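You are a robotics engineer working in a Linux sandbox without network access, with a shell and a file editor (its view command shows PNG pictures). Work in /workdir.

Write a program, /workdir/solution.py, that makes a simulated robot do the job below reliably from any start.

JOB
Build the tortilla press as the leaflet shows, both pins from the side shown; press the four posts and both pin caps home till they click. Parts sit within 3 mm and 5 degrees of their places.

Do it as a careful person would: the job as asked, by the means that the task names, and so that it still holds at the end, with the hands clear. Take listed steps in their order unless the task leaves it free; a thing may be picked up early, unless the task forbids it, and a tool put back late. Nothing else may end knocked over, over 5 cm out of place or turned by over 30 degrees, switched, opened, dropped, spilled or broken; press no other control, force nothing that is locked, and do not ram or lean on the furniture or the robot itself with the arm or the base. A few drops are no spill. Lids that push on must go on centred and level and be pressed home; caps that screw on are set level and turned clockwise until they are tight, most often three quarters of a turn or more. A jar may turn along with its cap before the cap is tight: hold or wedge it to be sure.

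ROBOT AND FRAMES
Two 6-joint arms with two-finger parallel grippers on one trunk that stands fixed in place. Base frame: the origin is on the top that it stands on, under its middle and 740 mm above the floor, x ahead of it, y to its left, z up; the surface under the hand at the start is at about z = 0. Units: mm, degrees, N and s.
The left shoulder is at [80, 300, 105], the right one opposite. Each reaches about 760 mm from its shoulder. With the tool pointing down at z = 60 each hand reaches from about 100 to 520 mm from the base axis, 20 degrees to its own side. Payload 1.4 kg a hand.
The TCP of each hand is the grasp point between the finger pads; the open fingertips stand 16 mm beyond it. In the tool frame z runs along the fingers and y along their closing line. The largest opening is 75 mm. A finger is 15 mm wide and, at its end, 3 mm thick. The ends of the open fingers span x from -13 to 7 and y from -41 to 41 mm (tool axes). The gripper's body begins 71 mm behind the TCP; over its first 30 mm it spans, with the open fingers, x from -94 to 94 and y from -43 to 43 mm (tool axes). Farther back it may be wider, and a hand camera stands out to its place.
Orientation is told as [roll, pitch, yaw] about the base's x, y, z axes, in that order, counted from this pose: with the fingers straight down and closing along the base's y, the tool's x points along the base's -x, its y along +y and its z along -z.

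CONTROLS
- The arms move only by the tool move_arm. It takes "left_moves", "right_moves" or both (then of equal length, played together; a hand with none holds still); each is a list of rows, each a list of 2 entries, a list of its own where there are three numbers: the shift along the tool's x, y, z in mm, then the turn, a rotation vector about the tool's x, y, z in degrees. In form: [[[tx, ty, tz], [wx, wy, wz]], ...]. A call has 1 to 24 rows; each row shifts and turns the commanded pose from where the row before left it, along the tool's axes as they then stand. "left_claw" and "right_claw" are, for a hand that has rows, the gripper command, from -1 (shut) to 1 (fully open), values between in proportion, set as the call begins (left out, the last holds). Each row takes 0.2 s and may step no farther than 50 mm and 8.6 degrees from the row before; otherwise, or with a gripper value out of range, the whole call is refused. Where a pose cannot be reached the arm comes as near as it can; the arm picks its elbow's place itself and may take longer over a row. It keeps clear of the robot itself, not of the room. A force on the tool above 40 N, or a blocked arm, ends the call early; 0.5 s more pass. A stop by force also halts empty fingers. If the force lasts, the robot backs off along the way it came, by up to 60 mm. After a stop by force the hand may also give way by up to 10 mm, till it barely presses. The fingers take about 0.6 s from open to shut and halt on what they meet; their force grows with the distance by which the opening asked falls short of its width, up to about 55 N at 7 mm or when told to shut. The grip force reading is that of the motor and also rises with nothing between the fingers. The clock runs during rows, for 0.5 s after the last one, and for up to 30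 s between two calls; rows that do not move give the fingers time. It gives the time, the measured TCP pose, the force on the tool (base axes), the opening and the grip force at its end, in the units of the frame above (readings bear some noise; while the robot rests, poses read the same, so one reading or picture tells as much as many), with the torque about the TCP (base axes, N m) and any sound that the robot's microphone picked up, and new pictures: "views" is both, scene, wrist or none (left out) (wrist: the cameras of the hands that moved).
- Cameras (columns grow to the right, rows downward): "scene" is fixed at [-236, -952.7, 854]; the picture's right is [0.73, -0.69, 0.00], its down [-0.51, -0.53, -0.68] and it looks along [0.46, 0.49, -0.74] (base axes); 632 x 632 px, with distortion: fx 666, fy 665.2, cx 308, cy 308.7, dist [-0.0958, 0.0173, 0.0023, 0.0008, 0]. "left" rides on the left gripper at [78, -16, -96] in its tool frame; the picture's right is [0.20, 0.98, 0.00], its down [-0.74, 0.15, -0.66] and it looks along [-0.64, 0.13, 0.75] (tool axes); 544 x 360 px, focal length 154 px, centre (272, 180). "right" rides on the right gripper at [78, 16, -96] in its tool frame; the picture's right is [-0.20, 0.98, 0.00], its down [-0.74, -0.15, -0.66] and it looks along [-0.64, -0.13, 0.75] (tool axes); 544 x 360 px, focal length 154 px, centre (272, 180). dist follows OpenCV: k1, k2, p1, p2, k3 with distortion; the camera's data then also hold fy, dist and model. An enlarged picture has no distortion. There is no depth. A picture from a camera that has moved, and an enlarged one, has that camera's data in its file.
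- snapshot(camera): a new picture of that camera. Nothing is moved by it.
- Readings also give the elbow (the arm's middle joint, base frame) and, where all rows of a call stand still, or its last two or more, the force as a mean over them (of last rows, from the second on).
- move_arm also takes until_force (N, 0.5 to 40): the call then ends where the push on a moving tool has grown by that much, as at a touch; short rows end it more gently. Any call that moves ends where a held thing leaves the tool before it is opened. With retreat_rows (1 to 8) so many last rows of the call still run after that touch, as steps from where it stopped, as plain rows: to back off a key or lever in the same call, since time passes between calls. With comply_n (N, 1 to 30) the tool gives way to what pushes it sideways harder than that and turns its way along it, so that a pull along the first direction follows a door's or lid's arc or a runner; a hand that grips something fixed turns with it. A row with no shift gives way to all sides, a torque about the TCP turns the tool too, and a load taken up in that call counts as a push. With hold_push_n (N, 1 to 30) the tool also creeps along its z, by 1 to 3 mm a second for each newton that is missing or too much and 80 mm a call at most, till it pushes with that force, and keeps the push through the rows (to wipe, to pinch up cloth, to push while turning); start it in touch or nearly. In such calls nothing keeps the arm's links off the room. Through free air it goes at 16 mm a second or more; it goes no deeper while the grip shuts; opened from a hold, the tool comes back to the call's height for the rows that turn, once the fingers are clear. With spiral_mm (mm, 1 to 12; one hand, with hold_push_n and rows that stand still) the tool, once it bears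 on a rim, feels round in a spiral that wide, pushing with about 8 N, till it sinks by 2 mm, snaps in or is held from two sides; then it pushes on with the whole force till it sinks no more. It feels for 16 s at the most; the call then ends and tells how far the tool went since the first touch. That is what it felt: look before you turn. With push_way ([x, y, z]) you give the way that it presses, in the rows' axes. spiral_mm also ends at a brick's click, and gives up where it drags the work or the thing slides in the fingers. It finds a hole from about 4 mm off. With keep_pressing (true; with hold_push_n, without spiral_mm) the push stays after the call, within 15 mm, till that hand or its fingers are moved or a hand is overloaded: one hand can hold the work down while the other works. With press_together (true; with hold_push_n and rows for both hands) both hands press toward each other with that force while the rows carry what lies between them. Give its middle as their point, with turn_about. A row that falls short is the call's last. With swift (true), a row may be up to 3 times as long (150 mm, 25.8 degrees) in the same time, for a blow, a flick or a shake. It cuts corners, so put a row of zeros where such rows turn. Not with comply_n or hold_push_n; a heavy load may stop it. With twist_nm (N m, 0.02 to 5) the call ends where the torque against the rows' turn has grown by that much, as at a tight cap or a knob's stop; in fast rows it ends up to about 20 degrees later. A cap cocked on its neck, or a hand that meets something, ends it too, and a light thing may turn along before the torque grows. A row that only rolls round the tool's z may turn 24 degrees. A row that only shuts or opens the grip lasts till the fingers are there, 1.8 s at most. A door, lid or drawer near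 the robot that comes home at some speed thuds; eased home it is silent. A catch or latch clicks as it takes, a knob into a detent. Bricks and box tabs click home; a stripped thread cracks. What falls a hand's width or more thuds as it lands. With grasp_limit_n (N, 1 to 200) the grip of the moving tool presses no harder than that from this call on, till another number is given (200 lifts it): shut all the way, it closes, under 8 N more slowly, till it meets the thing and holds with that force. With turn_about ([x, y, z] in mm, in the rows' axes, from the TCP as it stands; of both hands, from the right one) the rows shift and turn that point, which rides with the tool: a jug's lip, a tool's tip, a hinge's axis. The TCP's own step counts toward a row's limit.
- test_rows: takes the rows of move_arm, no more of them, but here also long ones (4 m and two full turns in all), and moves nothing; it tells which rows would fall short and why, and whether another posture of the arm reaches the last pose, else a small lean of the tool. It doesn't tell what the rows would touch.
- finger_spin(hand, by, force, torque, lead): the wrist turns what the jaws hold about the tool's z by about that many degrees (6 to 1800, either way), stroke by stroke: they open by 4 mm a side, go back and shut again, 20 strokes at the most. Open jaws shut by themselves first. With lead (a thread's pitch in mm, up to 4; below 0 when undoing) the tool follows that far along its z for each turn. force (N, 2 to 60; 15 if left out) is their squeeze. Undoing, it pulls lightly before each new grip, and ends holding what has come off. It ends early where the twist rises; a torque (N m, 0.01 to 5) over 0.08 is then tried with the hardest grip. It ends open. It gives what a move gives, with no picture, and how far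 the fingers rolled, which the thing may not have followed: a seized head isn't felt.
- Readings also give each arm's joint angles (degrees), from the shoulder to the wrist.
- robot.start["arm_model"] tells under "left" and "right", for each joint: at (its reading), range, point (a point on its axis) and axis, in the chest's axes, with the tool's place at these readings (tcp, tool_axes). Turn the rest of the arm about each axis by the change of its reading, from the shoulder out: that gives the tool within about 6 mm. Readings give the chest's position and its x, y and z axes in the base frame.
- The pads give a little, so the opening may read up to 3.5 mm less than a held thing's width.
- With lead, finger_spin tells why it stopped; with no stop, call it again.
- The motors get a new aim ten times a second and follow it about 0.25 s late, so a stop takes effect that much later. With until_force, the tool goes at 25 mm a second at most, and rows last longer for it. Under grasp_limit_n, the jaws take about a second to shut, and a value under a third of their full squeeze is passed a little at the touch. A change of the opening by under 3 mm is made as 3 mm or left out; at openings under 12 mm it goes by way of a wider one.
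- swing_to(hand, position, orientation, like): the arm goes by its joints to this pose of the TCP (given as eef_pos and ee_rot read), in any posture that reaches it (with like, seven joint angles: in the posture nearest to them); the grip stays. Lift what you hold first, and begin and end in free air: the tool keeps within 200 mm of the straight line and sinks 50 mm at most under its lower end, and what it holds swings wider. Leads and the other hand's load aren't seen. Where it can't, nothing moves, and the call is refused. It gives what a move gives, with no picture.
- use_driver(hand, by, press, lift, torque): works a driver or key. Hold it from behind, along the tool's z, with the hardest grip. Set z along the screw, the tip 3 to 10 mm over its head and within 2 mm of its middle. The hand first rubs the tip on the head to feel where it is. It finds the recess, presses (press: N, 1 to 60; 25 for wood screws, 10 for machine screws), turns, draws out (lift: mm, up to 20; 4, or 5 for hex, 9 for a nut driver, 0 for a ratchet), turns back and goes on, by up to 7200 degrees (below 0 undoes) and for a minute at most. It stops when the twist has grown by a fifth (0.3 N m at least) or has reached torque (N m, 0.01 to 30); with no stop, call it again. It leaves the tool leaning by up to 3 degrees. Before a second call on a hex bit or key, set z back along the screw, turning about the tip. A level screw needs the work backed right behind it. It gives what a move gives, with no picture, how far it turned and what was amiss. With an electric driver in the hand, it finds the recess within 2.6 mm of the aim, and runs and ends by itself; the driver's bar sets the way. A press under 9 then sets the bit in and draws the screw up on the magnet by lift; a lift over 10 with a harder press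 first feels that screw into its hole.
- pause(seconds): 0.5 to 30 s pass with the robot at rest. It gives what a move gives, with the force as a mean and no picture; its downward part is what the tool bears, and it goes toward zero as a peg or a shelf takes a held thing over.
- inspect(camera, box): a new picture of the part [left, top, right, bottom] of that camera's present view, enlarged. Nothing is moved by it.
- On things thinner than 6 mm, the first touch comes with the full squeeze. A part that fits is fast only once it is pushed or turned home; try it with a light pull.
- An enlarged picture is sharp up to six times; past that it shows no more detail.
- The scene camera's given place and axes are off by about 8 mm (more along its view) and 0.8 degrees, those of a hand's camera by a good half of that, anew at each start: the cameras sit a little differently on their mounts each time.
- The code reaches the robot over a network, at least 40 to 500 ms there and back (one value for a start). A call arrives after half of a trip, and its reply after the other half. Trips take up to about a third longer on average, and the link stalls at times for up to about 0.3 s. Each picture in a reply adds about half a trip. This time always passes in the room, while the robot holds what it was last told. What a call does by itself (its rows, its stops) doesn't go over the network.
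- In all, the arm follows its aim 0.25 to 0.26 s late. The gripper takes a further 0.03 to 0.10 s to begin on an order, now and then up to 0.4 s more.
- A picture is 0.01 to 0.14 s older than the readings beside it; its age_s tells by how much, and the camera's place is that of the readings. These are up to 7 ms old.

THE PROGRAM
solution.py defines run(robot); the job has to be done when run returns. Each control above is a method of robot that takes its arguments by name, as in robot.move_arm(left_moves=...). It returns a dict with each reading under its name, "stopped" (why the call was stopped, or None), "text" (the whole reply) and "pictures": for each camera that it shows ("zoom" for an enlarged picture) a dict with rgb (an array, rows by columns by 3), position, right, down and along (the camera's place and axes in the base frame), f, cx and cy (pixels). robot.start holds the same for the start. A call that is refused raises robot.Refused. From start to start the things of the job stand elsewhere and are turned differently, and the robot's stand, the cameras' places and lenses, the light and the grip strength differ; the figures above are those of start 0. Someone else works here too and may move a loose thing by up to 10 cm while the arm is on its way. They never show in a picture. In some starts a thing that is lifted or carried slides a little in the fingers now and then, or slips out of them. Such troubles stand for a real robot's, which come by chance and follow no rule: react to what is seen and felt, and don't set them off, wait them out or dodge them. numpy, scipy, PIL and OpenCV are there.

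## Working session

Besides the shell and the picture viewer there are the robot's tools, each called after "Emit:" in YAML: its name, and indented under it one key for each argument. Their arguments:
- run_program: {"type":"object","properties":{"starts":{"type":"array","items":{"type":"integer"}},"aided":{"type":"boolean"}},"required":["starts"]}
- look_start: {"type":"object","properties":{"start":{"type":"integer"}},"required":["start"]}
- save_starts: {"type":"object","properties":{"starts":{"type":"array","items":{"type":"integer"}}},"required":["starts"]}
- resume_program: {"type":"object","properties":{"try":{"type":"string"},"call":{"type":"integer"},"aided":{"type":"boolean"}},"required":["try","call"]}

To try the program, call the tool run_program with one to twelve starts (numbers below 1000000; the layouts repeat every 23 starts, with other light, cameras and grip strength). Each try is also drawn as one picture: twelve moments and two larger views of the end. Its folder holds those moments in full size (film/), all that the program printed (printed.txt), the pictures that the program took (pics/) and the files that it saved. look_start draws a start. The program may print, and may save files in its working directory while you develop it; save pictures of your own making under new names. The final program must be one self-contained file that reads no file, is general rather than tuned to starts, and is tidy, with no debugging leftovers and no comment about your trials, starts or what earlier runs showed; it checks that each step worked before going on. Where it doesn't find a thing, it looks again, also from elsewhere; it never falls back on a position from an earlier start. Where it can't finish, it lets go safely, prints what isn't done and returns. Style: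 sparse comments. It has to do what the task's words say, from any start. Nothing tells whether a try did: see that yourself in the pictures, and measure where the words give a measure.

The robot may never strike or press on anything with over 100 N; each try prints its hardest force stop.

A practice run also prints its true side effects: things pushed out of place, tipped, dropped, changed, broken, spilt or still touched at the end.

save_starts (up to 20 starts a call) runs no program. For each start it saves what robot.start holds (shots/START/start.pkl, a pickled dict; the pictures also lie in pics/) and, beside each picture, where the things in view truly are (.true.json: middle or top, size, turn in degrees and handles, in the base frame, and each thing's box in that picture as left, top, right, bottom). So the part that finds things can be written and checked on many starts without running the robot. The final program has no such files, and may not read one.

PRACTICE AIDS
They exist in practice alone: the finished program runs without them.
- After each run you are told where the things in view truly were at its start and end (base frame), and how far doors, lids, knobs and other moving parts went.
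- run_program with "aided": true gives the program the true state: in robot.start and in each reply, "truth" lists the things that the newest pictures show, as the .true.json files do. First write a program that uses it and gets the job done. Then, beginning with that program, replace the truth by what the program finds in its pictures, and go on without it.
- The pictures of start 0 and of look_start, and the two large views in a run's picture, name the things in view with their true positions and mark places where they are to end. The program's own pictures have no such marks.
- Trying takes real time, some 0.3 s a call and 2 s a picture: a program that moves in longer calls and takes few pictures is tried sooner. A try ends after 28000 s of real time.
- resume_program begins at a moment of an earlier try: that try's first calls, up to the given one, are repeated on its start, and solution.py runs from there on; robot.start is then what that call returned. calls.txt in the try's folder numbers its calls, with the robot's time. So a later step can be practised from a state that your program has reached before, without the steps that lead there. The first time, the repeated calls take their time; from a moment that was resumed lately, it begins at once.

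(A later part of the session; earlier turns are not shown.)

View /workdir/dev/o2.jpg

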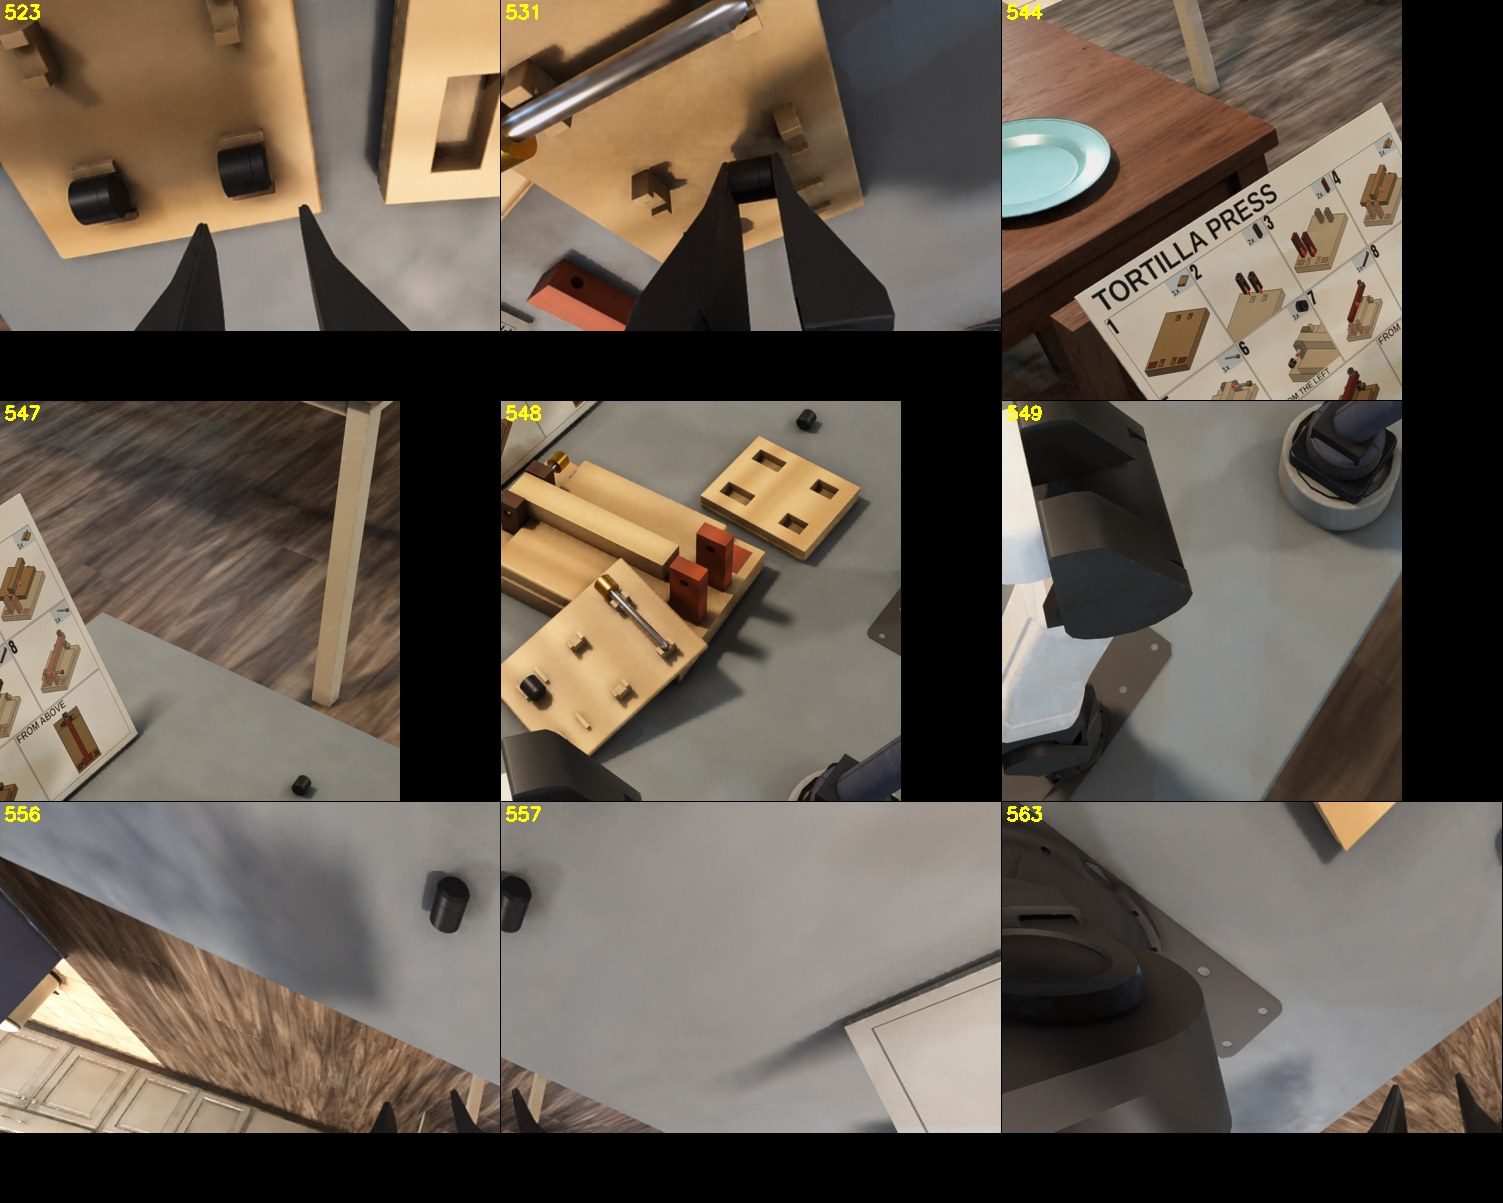

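View /workdir/dev/o.jpg

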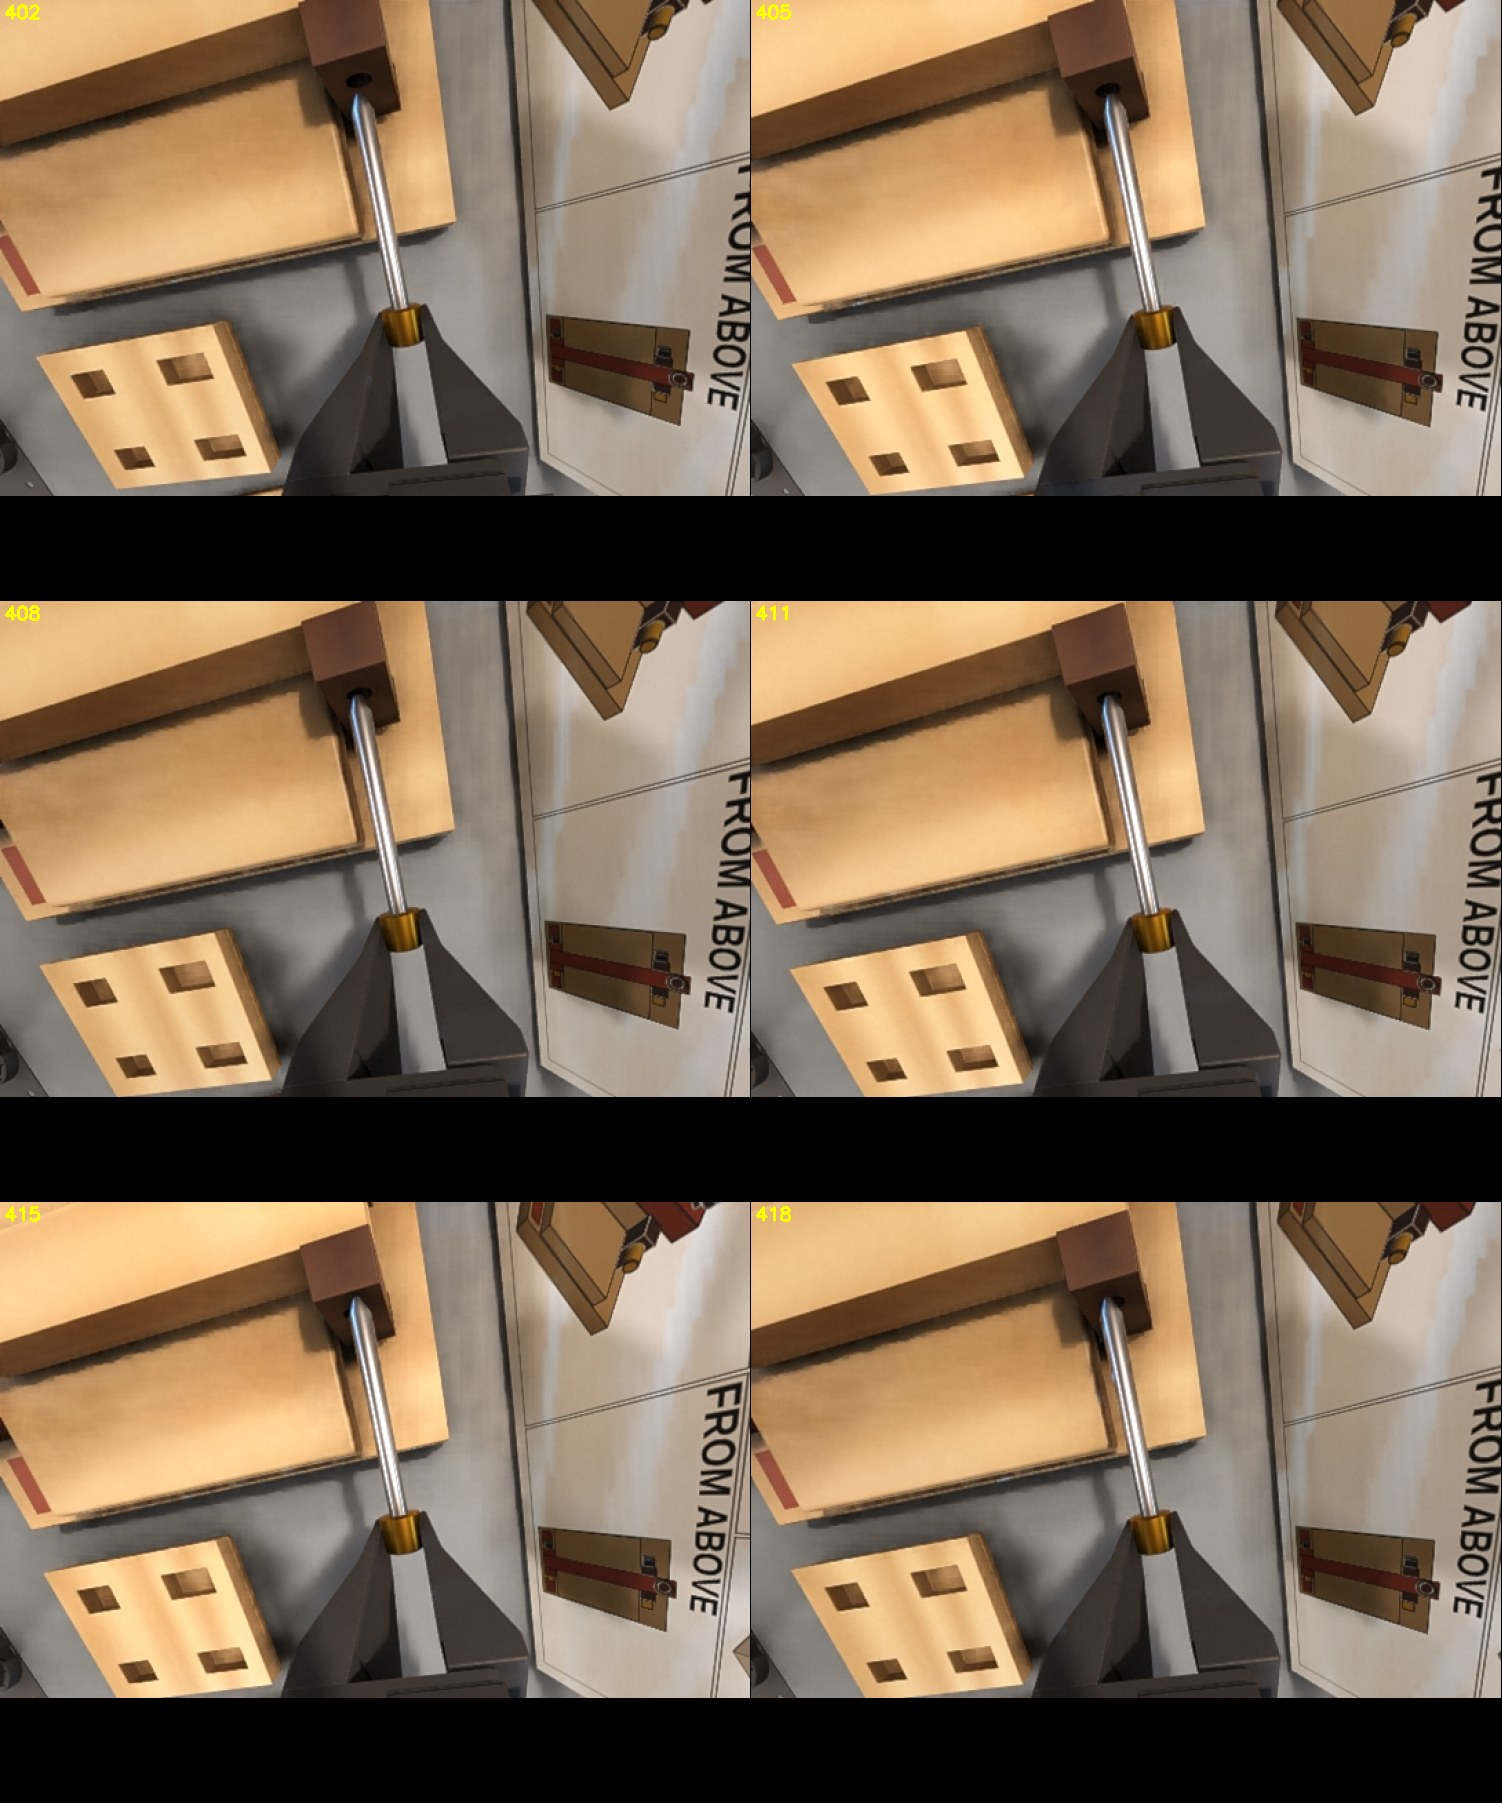

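```bash
cd /workdir; cat src/c_shapes.py; python3 -c "
import cv2,numpy as np
a=cv2.imread('runs/048_start176/pics/523_zoom.png');b=cv2.imread('runs/048_start176/pics/531_zoom.png');c=cv2.imread('runs/048_start176/pics/548_zoom.png');print(a.shape,c.shape)
a=cv2.resize(a,None,fx=1.4,fy=1.4);b=cv2.resize(b,None,fx=1.4,fy=1.4)
cv2.imwrite('dev/o.jpg',np.hstack([a,b]))"
```

```text
class Shape:
    """Edges to be seen, and convex solids that hide things and stand in the way."""
    STEP = 0.7

    def __init__(self):
        self.edges = np.zeros((0, 13))
        self.solids, self.rods = [], []

    def add(self, P, D, n1, n2, weight):
        parts = [np.broadcast_to(v, P.shape) for v in (P, D, n1, n2)]
        self.edges = np.vstack([self.edges, np.hstack(parts + [np.full((len(P), 1), weight)])])

    def line(self, a, b, n1, n2, weight=1.0):
        a, b = np.array(a, float), np.array(b, float)
        s = np.arange(0.4, np.linalg.norm(b - a) - 0.3, self.STEP)
        if weight:
            self.add(a + np.outer(s, unit(b - a)), unit(b - a), n1, n2, weight)
        return self

    def patch(self, x, y, z, length, width, weight=1.0):
        C = [(x + a * length / 2, y + b * width / 2, z) for a, b in ((1, 1), (-1, 1), (-1, -1), (1, -1))]
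        for i in range(4):
            self.line(C[i - 1], C[i], Z, Z, weight)
        return self

    def ring(self, centre, normal, radius, rim=False, weight=1.0):
        radial = spokes(normal, int(2 * np.pi * radius / self.STEP))
        self.add(centre + radius * radial, np.cross(normal, radial), normal, radial if rim else normal, weight)
        return self

    def solid(self, corners):
        self.solids.append(Solid(corners))
        return self

    def box(self, lo, hi, under=0.0):
        ends = np.array([lo, hi], float)
        for k in range(3):
            i, j = (k + 1) % 3, (k + 2) % 3
            for si in (0, 1):
                for sj in (0, 1):
                    ab = ends.copy()
                    ab[:, i], ab[:, j] = ends[si, i], ends[sj, j]
                    n1, n2 = np.eye(3)[i] * (2 * si - 1), np.eye(3)[j] * (2 * sj - 1)
                    self.line(ab[0], ab[1], n1, n2, under if n1[2] + n2[2] < 0 else 1.0)
        return self.solid(corners_of(lo, hi))

    def rod(self, a, b, ra, rb=None):
        a, b, rb = np.array(a, float), np.array(b, float), rb or ra
        self.rods.append((a, b, ra, rb))
        radial = spokes(unit(b - a), 12)
        return self.solid(np.vstack([a + ra * radial, b + rb * radial]))

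    def joined(self, other, T):
        s, e = Shape(), other.edges
        turned = [e[:, k:k + 3] @ T[:3, :3].T for k in (3, 6, 9)]
        s.edges = np.vstack([self.edges, np.hstack([apply(T, e[:, :3])] + turned + [e[:, 12:]])])
        s.solids = self.solids + [Solid(apply(T, b.corners)) for b in other.solids]
        s.rods = self.rods + [(apply(T, a), apply(T, b), ra, rb) for a, b, ra, rb in other.rods]
        return s

    def corners(self):
        return np.vstack([s.corners for s in self.solids])

    def outline(self, eye):
        e = self.edges
        ray = eye - e[:, :3]
        ray /= np.linalg.norm(ray, axis=1, keepdims=True)
        f1, f2 = (ray * e[:, 6:9]).sum(1), (ray * e[:, 9:12]).sum(1)
        drawn = (e[:, 6:9] == e[:, 9:12]).all(1)
        keep = np.maximum(f1, f2) > np.where(drawn, 0.2, 0.0)
        weight = e[:, 12] * np.where(~drawn & (np.minimum(f1, f2) > 0), 0.6, 1.0)
        P, D, W = [e[keep, :3]], [e[keep, 3:6]], [weight[keep]]
        for a, b, ra, rb in self.rods:
            axis, length = unit(b - a), np.linalg.norm(b - a)
            along = (eye - a) @ axis
            off = eye - a - along * axis
            c = (ra + (rb - ra) * along / length) / max(np.linalg.norm(off), 1e-6)
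            s = np.arange(0.3, length, self.STEP)[:, None] / length
            for side in (-1, 1) if abs(c) < 0.95 else ():
                n = c * unit(off) + side * np.sqrt(1 - c * c) * np.cross(axis, unit(off))
                p, q = a + ra * n, b + rb * n
                P.append(p + s * (q - p))
                D.append(np.tile(unit(q - p), (len(s), 1)))
                W.append(np.ones(len(s)))
        return np.vstack(P), np.vstack(D), np.concatenate(W)


class Solid:
    def __init__(self, corners):
        self.corners = np.array(corners, float)
        planes = np.unique(ConvexHull(self.corners).equations.round(4), axis=0)
        self.normals, self.offsets = planes[:, :3], planes[:, 3]
        self.centre = self.corners.mean(0)
        self.radius = np.linalg.norm(self.corners - self.centre, axis=1).max()

    def distance(self, P):
        return (P @ self.normals.T + self.offsets).max(-1)

    def hides(self, eye, P, margin):
        a = eye @ self.normals.T + self.offsets - margin
        slope = P @ self.normals.T + self.offsets - margin - a
        t = -a / np.where(np.abs(slope) < 1e-9, 1e-9, slope)
        enter, leave = np.where(slope <= -1e-9, t, 0).max(1), np.where(slope > -1e-9, t, 1).min(1)
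        return np.maximum(enter, 0) < np.minimum(leave, 1)


def corners_of(lo, hi):
    return np.array([(x, y, z) for x in (lo[0], hi[0]) for y in (lo[1], hi[1]) for z in (lo[2], hi[2])], float)


def spokes(axis, n):
    u = unit(np.cross(axis, Z if abs(axis[2]) < 0.9 else X))
    t = np.arange(n)[:, None] * 2 * np.pi / n
    return np.cos(t) * u + np.sin(t) * np.cross(axis, u)


# Every part has the axes that it has in the built press: x from the red marks to the hinge, z up.
DECK, SOCKET_DEPTH, POST_Y = 26.8, 14.8, 23.7
HINGE_X, FULCRUM_X = 100.0, -104.0
BORE, PLATE, PIN_SLOPE = 4.6, 18.0, 4.0
PIN_PLACES, CAP_PLACES = ((0.3, -41.7, 22.3), (-54.7, -41.7, 22.3)), ((53.4, 35, 17.5), (53.4, -25, 17.5))


def base_shape():
    s = Shape().box((-130, -81.7, 0), (130, 81.7, DECK))
    for side in (-1, 1):
        s.patch(HINGE_X, side * POST_Y, DECK, 24.8, 16.8, 2.0)
        s.patch(FULCRUM_X, side * POST_Y, DECK, 32.8, 16.8, 2.0)
        s.patch(-107, side * 58, DECK + 0.5, 26, 32, 2.0)
    return s


def post_shape(width, height):
    w = width / 2
    s = Shape().box((-w, -8, 1.5), (w, 8, height), under=0.4)
    foot = corners_of((1.5 - w, -6.5, 0), (w - 1.5, 6.5, 0))[[0, 2, 6, 4]]
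    for i in range(4):
        s.line(foot[i - 1], foot[i], -Z, unit(unit(foot[i - 1] + foot[i]) - Z))
    for side in (-1, 1):
        s.ring(np.array([0, 8 * side, height - 15]), side * Y, BORE, weight=2.0)
    return s.solid(np.vstack([foot, corners_of((-w, -8, 1.5), (w, 8, 1.5))[::2]]))


def lid_shape():
    s = Shape().box((-86.3, -79.8, 0), (86, 79.8, PLATE)).box((-70, -15, PLATE), (112, 15, 42))
    for side in (-1, 1):
        s.ring(np.array([HINGE_X, 15 * side, 30]), side * Y, BORE, weight=2.0)
    return s


def lever_shape():
    s = Shape().box((-120, -15, 0), (141, 15, 24))
    for side in (-1, 1):
        s.ring(np.array([FULCRUM_X, 15 * side, 12]), side * Y, BORE, weight=2.0)
        s.line((-120, 15 * side, 0), (141, 15 * side, 0), *[unit(side * Y - Z)] * 2)
    knob = 125 * X
    s.rod(knob + 36 * Z, knob + 42 * Z, 14.4).ring(knob + 42 * Z, Z, 14.4, True)
    return s.solid(beam(knob + 24 * Z, knob + 49 * Z, 8))


def pin_shape():
    s = Shape().rod(-8 * Y, 7.6 * Y, 8.9).rod(7.6 * Y, 79 * Y, 4).rod(79 * Y, 84 * Y, 4, 1.5)
    return s.ring(-8 * Y, -Y, 8.8, True).ring(7.6 * Y, Y, 8.8, True).ring(84 * Y, Y, 1.5, True)


def cap_shape():
    s, radial = Shape().rod(-9 * Y, 7.6 * Y, 8.85).rod(7.6 * Y, 9 * Y, 8.85, 7.45), spokes(Y, 80)
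    s.add(7.6 * Y + 8.85 * radial, np.cross(Y, radial), (radial + Y) / 2 ** 0.5, radial, 0.7)
    return s.ring(-9 * Y, -Y, 8.85, True).ring(9 * Y, Y, 7.45, True).ring(-9 * Y, -Y, 5.35, weight=0.5)


def rack_shape():
    s = Shape().box((-65, -55, 0), (65, 55, 20))
    for side in (-1, 1):
        s.patch(35, 30 * side, 20, 33.8, 17.8).patch(-35, 30 * side, 20, 25.8, 17.8)
    return s


def board_shape():
    s = Shape().box((-85, -62, 0), (85, 62, 8))
    for x, y, _ in PIN_PLACES:
        s.solid(corners_of((x - 9, y + 15, 8), (x + 9, y + 21, 20)))
        s.solid(corners_of((x - 9, y + 80, 8), (x + 9, y + 88, 20)))
    for x, y, _ in CAP_PLACES:
        s.solid(corners_of((x - 13, y - 6.5, 8), (x + 13, y + 6.5, 13)))
    return s


def crate_shape():
    return Shape().box((-173.5, -104, 0), (173.5, 104, 40))


def jar_shape():
    s = Shape().rod(8 * Z, 64 * Z, 27).solid(beam(0 * Z, 8 * Z, 24)).rod(72 * Z, 81 * Z, 26)
    return s.ring(81 * Z, Z, 25.5, True).ring(72 * Z, Z, 26).ring(6 * Z, Z, 26.5)


def leaflet_shape():
    C = np.array([(-99, -210, 1), (-99, 210, 1), (56, 210, 265), (56, -210, 265)], float)
    s, front = Shape(), unit((-264, 0, 155))
    for i in range(4):
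        s.line(C[i - 1], C[i], front, front)
    return s.solid(np.vstack([C, C * (1, 1, 0)]))


def beam(a, b, radius):
    radial = radius * spokes(unit(np.subtract(b, a)), 8)
    return np.vstack([a + radial, b + radial])


@lru_cache(maxsize=None)
def finger_shape(side):
    s, m, out = Shape(), np.array([1.0, side, 1.0]), side * Y
    back = m * [(5.5, 3, 15.7), (6.3, 7.2, -11.5), (7, 18.7, -40)]
    s.line(back[0], back[1], X, out).line(back[1], back[2], X, out).line(m * (5.5, 0, 15.7), back[0], X, Z, 4.0)
    s.line(m * (4, 0, 16), m * (-5.5, 0, 16), Z, -out, 2.0)
    s.line(m * (-5.5, 0, 16), m * (-34, 0.5, -20), unit(Z - X), -out)
    tip = [(6, 0, 16), (-6.5, 0, 16), (6, 3, 16), (-6.5, 3, 16)]
    knee = [(6.5, 0.5, -11.5), (-31, 0.5, -11.5), (6.5, 7.2, -11.5), (-31, 7.2, -11.5)]
    heel = [(8, 1, -44), (8, 21, -44), (-72, 1, -42), (-72, 20, -42)]
    return s.solid(m * (tip + knee)).solid(m * (knee + heel)).solid(m * corners_of((-92, 0, -60), (8, 24, -44)))


def gripper_shape(gap):
    s = Shape().joined(finger_shape(1), shift(0, gap / 2)).joined(finger_shape(-1), shift(0, -gap / 2))
    return s.solid(corners_of((-94, -43, -76), (4, 43, -56))).solid(beam((-44, 0, -76), (-44, 0, -195), 32))


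@lru_cache(maxsize=None)
def gripper_balls(gap, camera_y):
    """The gripper as balls (x, y, z, radius); those of the fingertips come first."""
    rows = []
    for z, back, thick in ((16, -6.5, 3), (9, -13, 4), (1, -20, 5.3), (-11, -31, 7.2), (-22, -45, 12), (-33, -60, 16),
                           (-45, -92, 22), (-58, -92, 24)):
        for x in np.linspace(back, 6.5, int(np.ceil((6.5 - back) / 11)) + 1):
            rows += [(x, side * (gap / 2 + y), z, 0) for side in (-1, 1) for y in (0, thick)]
    rows += [(x, y, -68, 11) for x in np.linspace(-83, -7, 5) for y in np.linspace(-33, 33, 5)]
    rows += [(-44, 0, z, 31) for z in range(-90, -181, -22)] + [(-82, 0, -90, 18)]
    rows += [(x, camera_y * x / 78, -103, 7) for x in range(0, 70, 12)] + [(78, camera_y, -96, 18)]
    return np.array(rows, float)
(360, 544, 3) (632, 632, 3)
```

View /workdir/dev/o.jpg

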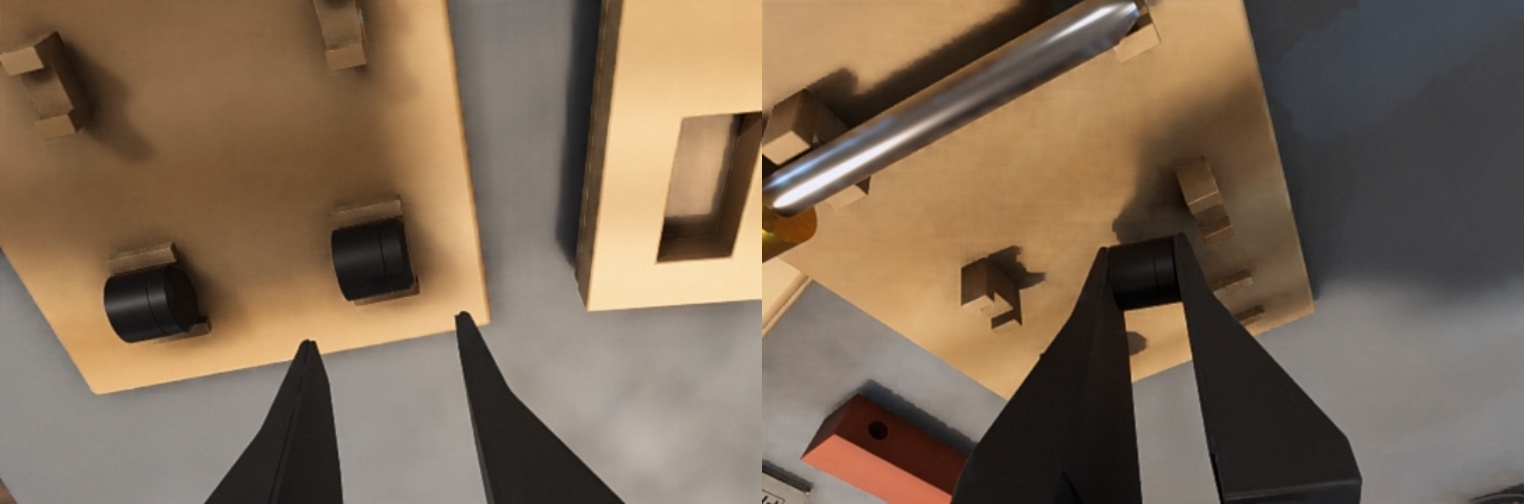

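```bash
cd /workdir; cat src/h_plan.py
```

```text
Grasp = namedtuple("Grasp", "T width opening cost")
Transfer = namedtuple("Transfer", "arm grasp source target")


def grasp(point, closing, approach, width, cost=0.0, spare=13):
    """The tool's pose on a part, with the pads' middle at the point."""
    y, z = unit(closing), unit(approach)
    pads = pose(np.column_stack([np.cross(y, z), y, z]), point)
    return Grasp(pads @ inv(Cell.PAD), width, min(width + spare, 75), cost)


def post_grasps(width, height):
    out = []
    for flip in (-1, 1):
        for closing, face, across, depth in ((X, Y, width, 8), (Y, X, 16, width / 2)):
            for angle in np.arange(-180, 180, 7.5):
                back = np.cos(np.radians(angle)) * Z + np.sin(np.radians(angle)) * face
                aside = face * np.clip(2 * back @ face, -1, 1) * max(11.3 - depth, 0)
                out.append(grasp(aside + (height - 11) * Z, flip * closing, -back, across, 0.3 * (across == 16)))
                if 35 < abs(angle) < 145:
                    out.append(grasp(aside + height / 2 * Z, flip * closing, -back, across))
                if abs(abs(angle) - 90) < 20 or abs(angle) > 130:
                    out += [grasp(aside + z * Z, flip * closing, -back, across, 1.5, 7) for z in (9, height - 8)]
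        if height < 66:
            out += [grasp(3.3 * side * Y + height / 2 * Z, flip * Z, -side * Y + lean * X, height, 1.0, 11)
                    for side in (-1, 1) for lean in (-0.3, 0, 0.3)]
    return out


def bar_grasps(middle, z, offsets):
    return [grasp((middle + dx, 0, z), flip * Y, rot(Y * tilt) @ -Z, 30, (dx / 25) ** 2, 16)
            for flip in (-1, 1) for tilt in range(-45, 46, 5) for dx in offsets]


def side_grasps(up):
    """For the lever when one of its sides is up."""
    return [grasp((15 + dx, 8 * up, 12), flip * Z, rot(Z * tilt) @ Y * -up, 24, (dx / 25) ** 2, 9)
            for flip in (-1, 1) for tilt in range(-40, 41, 10) for dx in (-24, 0, 24)]


def fitting(shape, grasps):
    """The grasps in which the open gripper keeps off the part itself."""
    def clear(g):
        balls = gripper_balls(int(g.opening), 0)
        return min((s.distance(apply(g.T, balls[:, :3])) - balls[:, 3]).min() for s in shape.solids) > 4

    return [g for g in grasps if clear(g)]


def pin_grasps():
    out = [grasp((0, -2.5, 2.2), flip * X, rot(X * tilt) @ -Z, 18, spare=11)
           for flip in (-1, 1) for tilt in range(-55, 56, 5)]
    return out + [grasp((0, y, z), flip * X, rot(X * tilt) @ -Z, 8, 4 + y / 20, 12)
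                  for y, z in ((26, 2.0), (40, 2.4), (54, 2.8)) for flip in (-1, 1) for tilt in (-20, 0, 20)]


def cap_grasps():
    out = []
    for flip in (-1, 1):
        out += [grasp((0, 3, 2.2), flip * X, rot(X * tilt) @ -Z, 18, spare=11) for tilt in range(-55, 56, 5)]
        out += [grasp((0, 4.5, 3.5), flip * X, rot(X * tilt) @ -Z, 18, 0.5, 11) for tilt in range(-65, -39, 5)]
        out += [grasp((0, -4.5, 3.5), flip * X, rot(X * tilt) @ -Z, 18, 0.5, 11) for tilt in range(40, 66, 5)]
        out += [grasp(4.2 * Z, flip * Y, rot(Y * tilt) @ -Z, 18, abs(tilt) / 40, 11) for tilt in (-20, 0, 20)]
    return out


def head_pushes():
    """Poses in which the shut fingers bear on a pin's head with a broad face rather than with their sharp tips."""
    def bearing(yaw, lean, touch, height=0.0, cost=0.0):
        face = pose(rot(X * lean) @ rot(Z * yaw) @ DOWN, (0, -8, height))
        return Grasp(face @ shift(*np.negative(touch)), 0, 0, cost)

    out = [bearing(90, 42, (-15.4, 0, 6))]
    for yaw, side in ((0, 1), (180, -1)):
        out += [bearing(yaw, 10, (-3, 4.8 * side, 4)), bearing(yaw, -3, (-3, 6.1 * side, -4), 8.9, 2.0)]
    return out


def spun(T, angles):
    """Poses of a round part that differ only by a turn about its axis."""
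    y = T[:3, 1]
    x = unit(np.cross(y, Z)) if abs(y[2]) < 0.9 else T[:3, 0]
    return [pose(np.column_stack([x, y, np.cross(x, y)]), T[:3, 3]) @ pose(rot(Y * a)) for a in angles]


class Station:
    """Equivalent poses of a part, the way in and the push beyond (room offsets), and a price on tool poses."""

    def __init__(self, poses, ways=((0, 0, 40),), push=(0, 0, 0), cost=0.0, price=None, on=None):
        self.poses, self.ways, self.push, self.cost, self.price, self.on = np.array(poses), ways, push, cost, price, on
        self.opening, self.force, self.helper = 75, None, []

    def postures(self, arm, tool):
        """The joint angles of an arm that pushes here: as they are, and as they are asked for."""
        return [arm.loaded(tool, self.poses[0, :3, 3], share * self.force) for share in (0, 1)]


def tilt_of(tools):
    return np.degrees(np.arccos(np.clip(-tools[..., 2, 2], -1, 1)))


def tilt_price(scale):
    return lambda arm, tools: (tilt_of(tools) / scale) ** 2


class Planner:
    """Finds the cheapest series of up to four pick-and-place transfers; clearances are checked as needed."""
    EXTREMES = np.array([(78, 0, -96, 18), (-92, 30, -45, 0), (-92, -30, -45, 0), (-44, 0, -180, 40)], float)
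    TRANSFER = 7.0

    def __init__(self, cell, part, grasps, stations, failed=()):
        self.cell, self.part, self.grasps, self.stations, self.failed = cell, part, grasps, stations, failed
        self.frames = np.array([g.T for g in grasps])
        self.costs = [np.hstack([self.posture_costs(arm, s) for arm in cell.arms]) for s in stations]
        self.checked = set()

    def posture_costs(self, arm, station):
        tools = station.poses[:, None] @ self.frames
        cost = (tilt_of(tools) / 45) ** 2 + station.cost
        for way in [station.push, *station.ways]:
            q = arm.rough_joints(shift(*way) @ tools)
            slack = arm.chain.slack(q)
            extra = (np.maximum(13 - slack, 0) / 6) ** 2 + (np.maximum(75 - q[..., 2], 0) / 30) ** 2
            cost = cost + np.where(slack < 2, np.inf, extra) / (1 + len(station.ways))
        for T in [T for culprit, T in self.failed if culprit is arm]:
            near = np.linalg.norm(tools[..., :3, 3] - T[:3, 3], axis=-1) < 30
            cost = cost + 2.5 * (near & ((tools[..., :3, :3] * T[:3, :3]).sum((-1, -2)) > 2.96))
        low = (tools[..., 2, :3] @ self.EXTREMES[:, :3].T + tools[..., 2, 3:] - self.EXTREMES[:, 3]).min(-1)
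        cost = cost + (station.price(arm, tools) if station.price else 0)
        return np.where((low < 6) | (tilt_of(tools) > 68), np.inf, cost)

    def check(self, s, k):
        """Adds the cost of tight clearance to a choice; true if that had been done already."""
        v = self.costs[s][:, k].argmin()
        if (s, v, k) in self.checked:
            return True
        self.checked.add((s, v, k))
        station, arm, g = self.stations[s], self.cell.arms[k // len(self.grasps)], self.grasps[k % len(self.grasps)]
        tool = station.poses[v] @ g.T
        opening = min(g.opening, station.opening)
        states = [(w, opening) for w in (0 * Z, *station.ways, np.array(station.ways[0]) / 2)] + [(0 * Z, g.width)]
        room = np.min([self.cell.room(arm, shift(*w) @ tool, gap, [self.part]) for w, gap in states], 0)
        other, own = self.cell.other(arm), arm.balls(tool, opening, arm.rough_joints(tool))
        company = [other.balls(other.true_pose(q, other.errors), 40, q)
                   for q in (self.cell.rests[other], *station.helper[:1])]
        tips, rest = room[:24].min(), min(room[24:].min(), *(self.cell.spacing(own, balls) / 24 for balls in company))
        cost = 6 * max(1.0 - tips, 0) ** 2 + 4 * max(1.5 - rest, 0) ** 2 + 20 * (min(tips, rest) < 0.5)
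        if station.force is not None:
            cost += self.strain(arm, station.postures(arm, tool)[1], station.helper[1:])
        cramped = min(np.linalg.norm(tool[:2, 3] - solid.centre[:2]) for solid in self.cell.stand.shape.solids) < 220
        self.costs[s][v, k] += cost if min(tips, rest) > 0.1 and (not cramped or arm.can_hold(tool)) else np.inf
        return False

    def strain(self, arm, q, helper):
        """The price of a push: the joint angles asked for have to lie in their ranges and clear of the helper."""
        def body(arm, q):
            centres, radii = arm.balls(arm.chain.tool(q), 10, q)
            return centres[radii > 0], radii[radii > 0]

        overlaps = [-5 - self.cell.spacing(body(arm, q), body(self.cell.other(arm), p)) for p in helper]
        beyond = np.maximum(Chain.ENDS[0] - q, q - Chain.ENDS[1]).max()
        return (max(beyond + 3, 0) / 2) ** 2 + (max([0, *overlaps]) / 4) ** 2

    def solve(self):
        """Station 0 is where the part is and the last one where it has to go."""
        own = np.tile([g.cost + self.TRANSFER for g in self.grasps], 2)
        C = np.array([c.min(0) for c in self.costs])
        for _ in range(6000):
            at, layers = np.where(np.arange(len(C)) == 0, 0, np.inf), []
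            for _ in range(4):
                taking = at[:-1, None] + C[:-1]
                putting = taking.min(0) + own + C
                at = putting.min(1)
                layers.append((at[-1], taking, putting))
            depth = int(np.argmin([layer[0] for layer in layers]))
            self.total = layers[depth][0]
            if not np.isfinite(self.total):
                break
            steps, target = [], len(C) - 1
            for _, taking, putting in layers[depth::-1]:
                k = putting[target].argmin()
                steps.insert(0, (taking[:, k].argmin(), k, target))
                target = steps[0][0]
            touched = [(s, k) for a, k, b in steps for s in (a, b)]
            if all([self.check(s, k) for s, k in touched]):
                n = len(self.grasps)
                return [Transfer(self.cell.arms[k // n], self.grasps[k % n], self.chosen(a, k), self.chosen(b, k))
                        for a, k, b in steps]
            for s, k in touched:
                C[s, k] = self.costs[s][:, k].min()
        raise Trouble(f"no hand can bring the {self.part.name} to its place")

    def chosen(self, s, k):
        return self.stations[s], self.stations[s].poses[self.costs[s][:, k].argmin()]
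```

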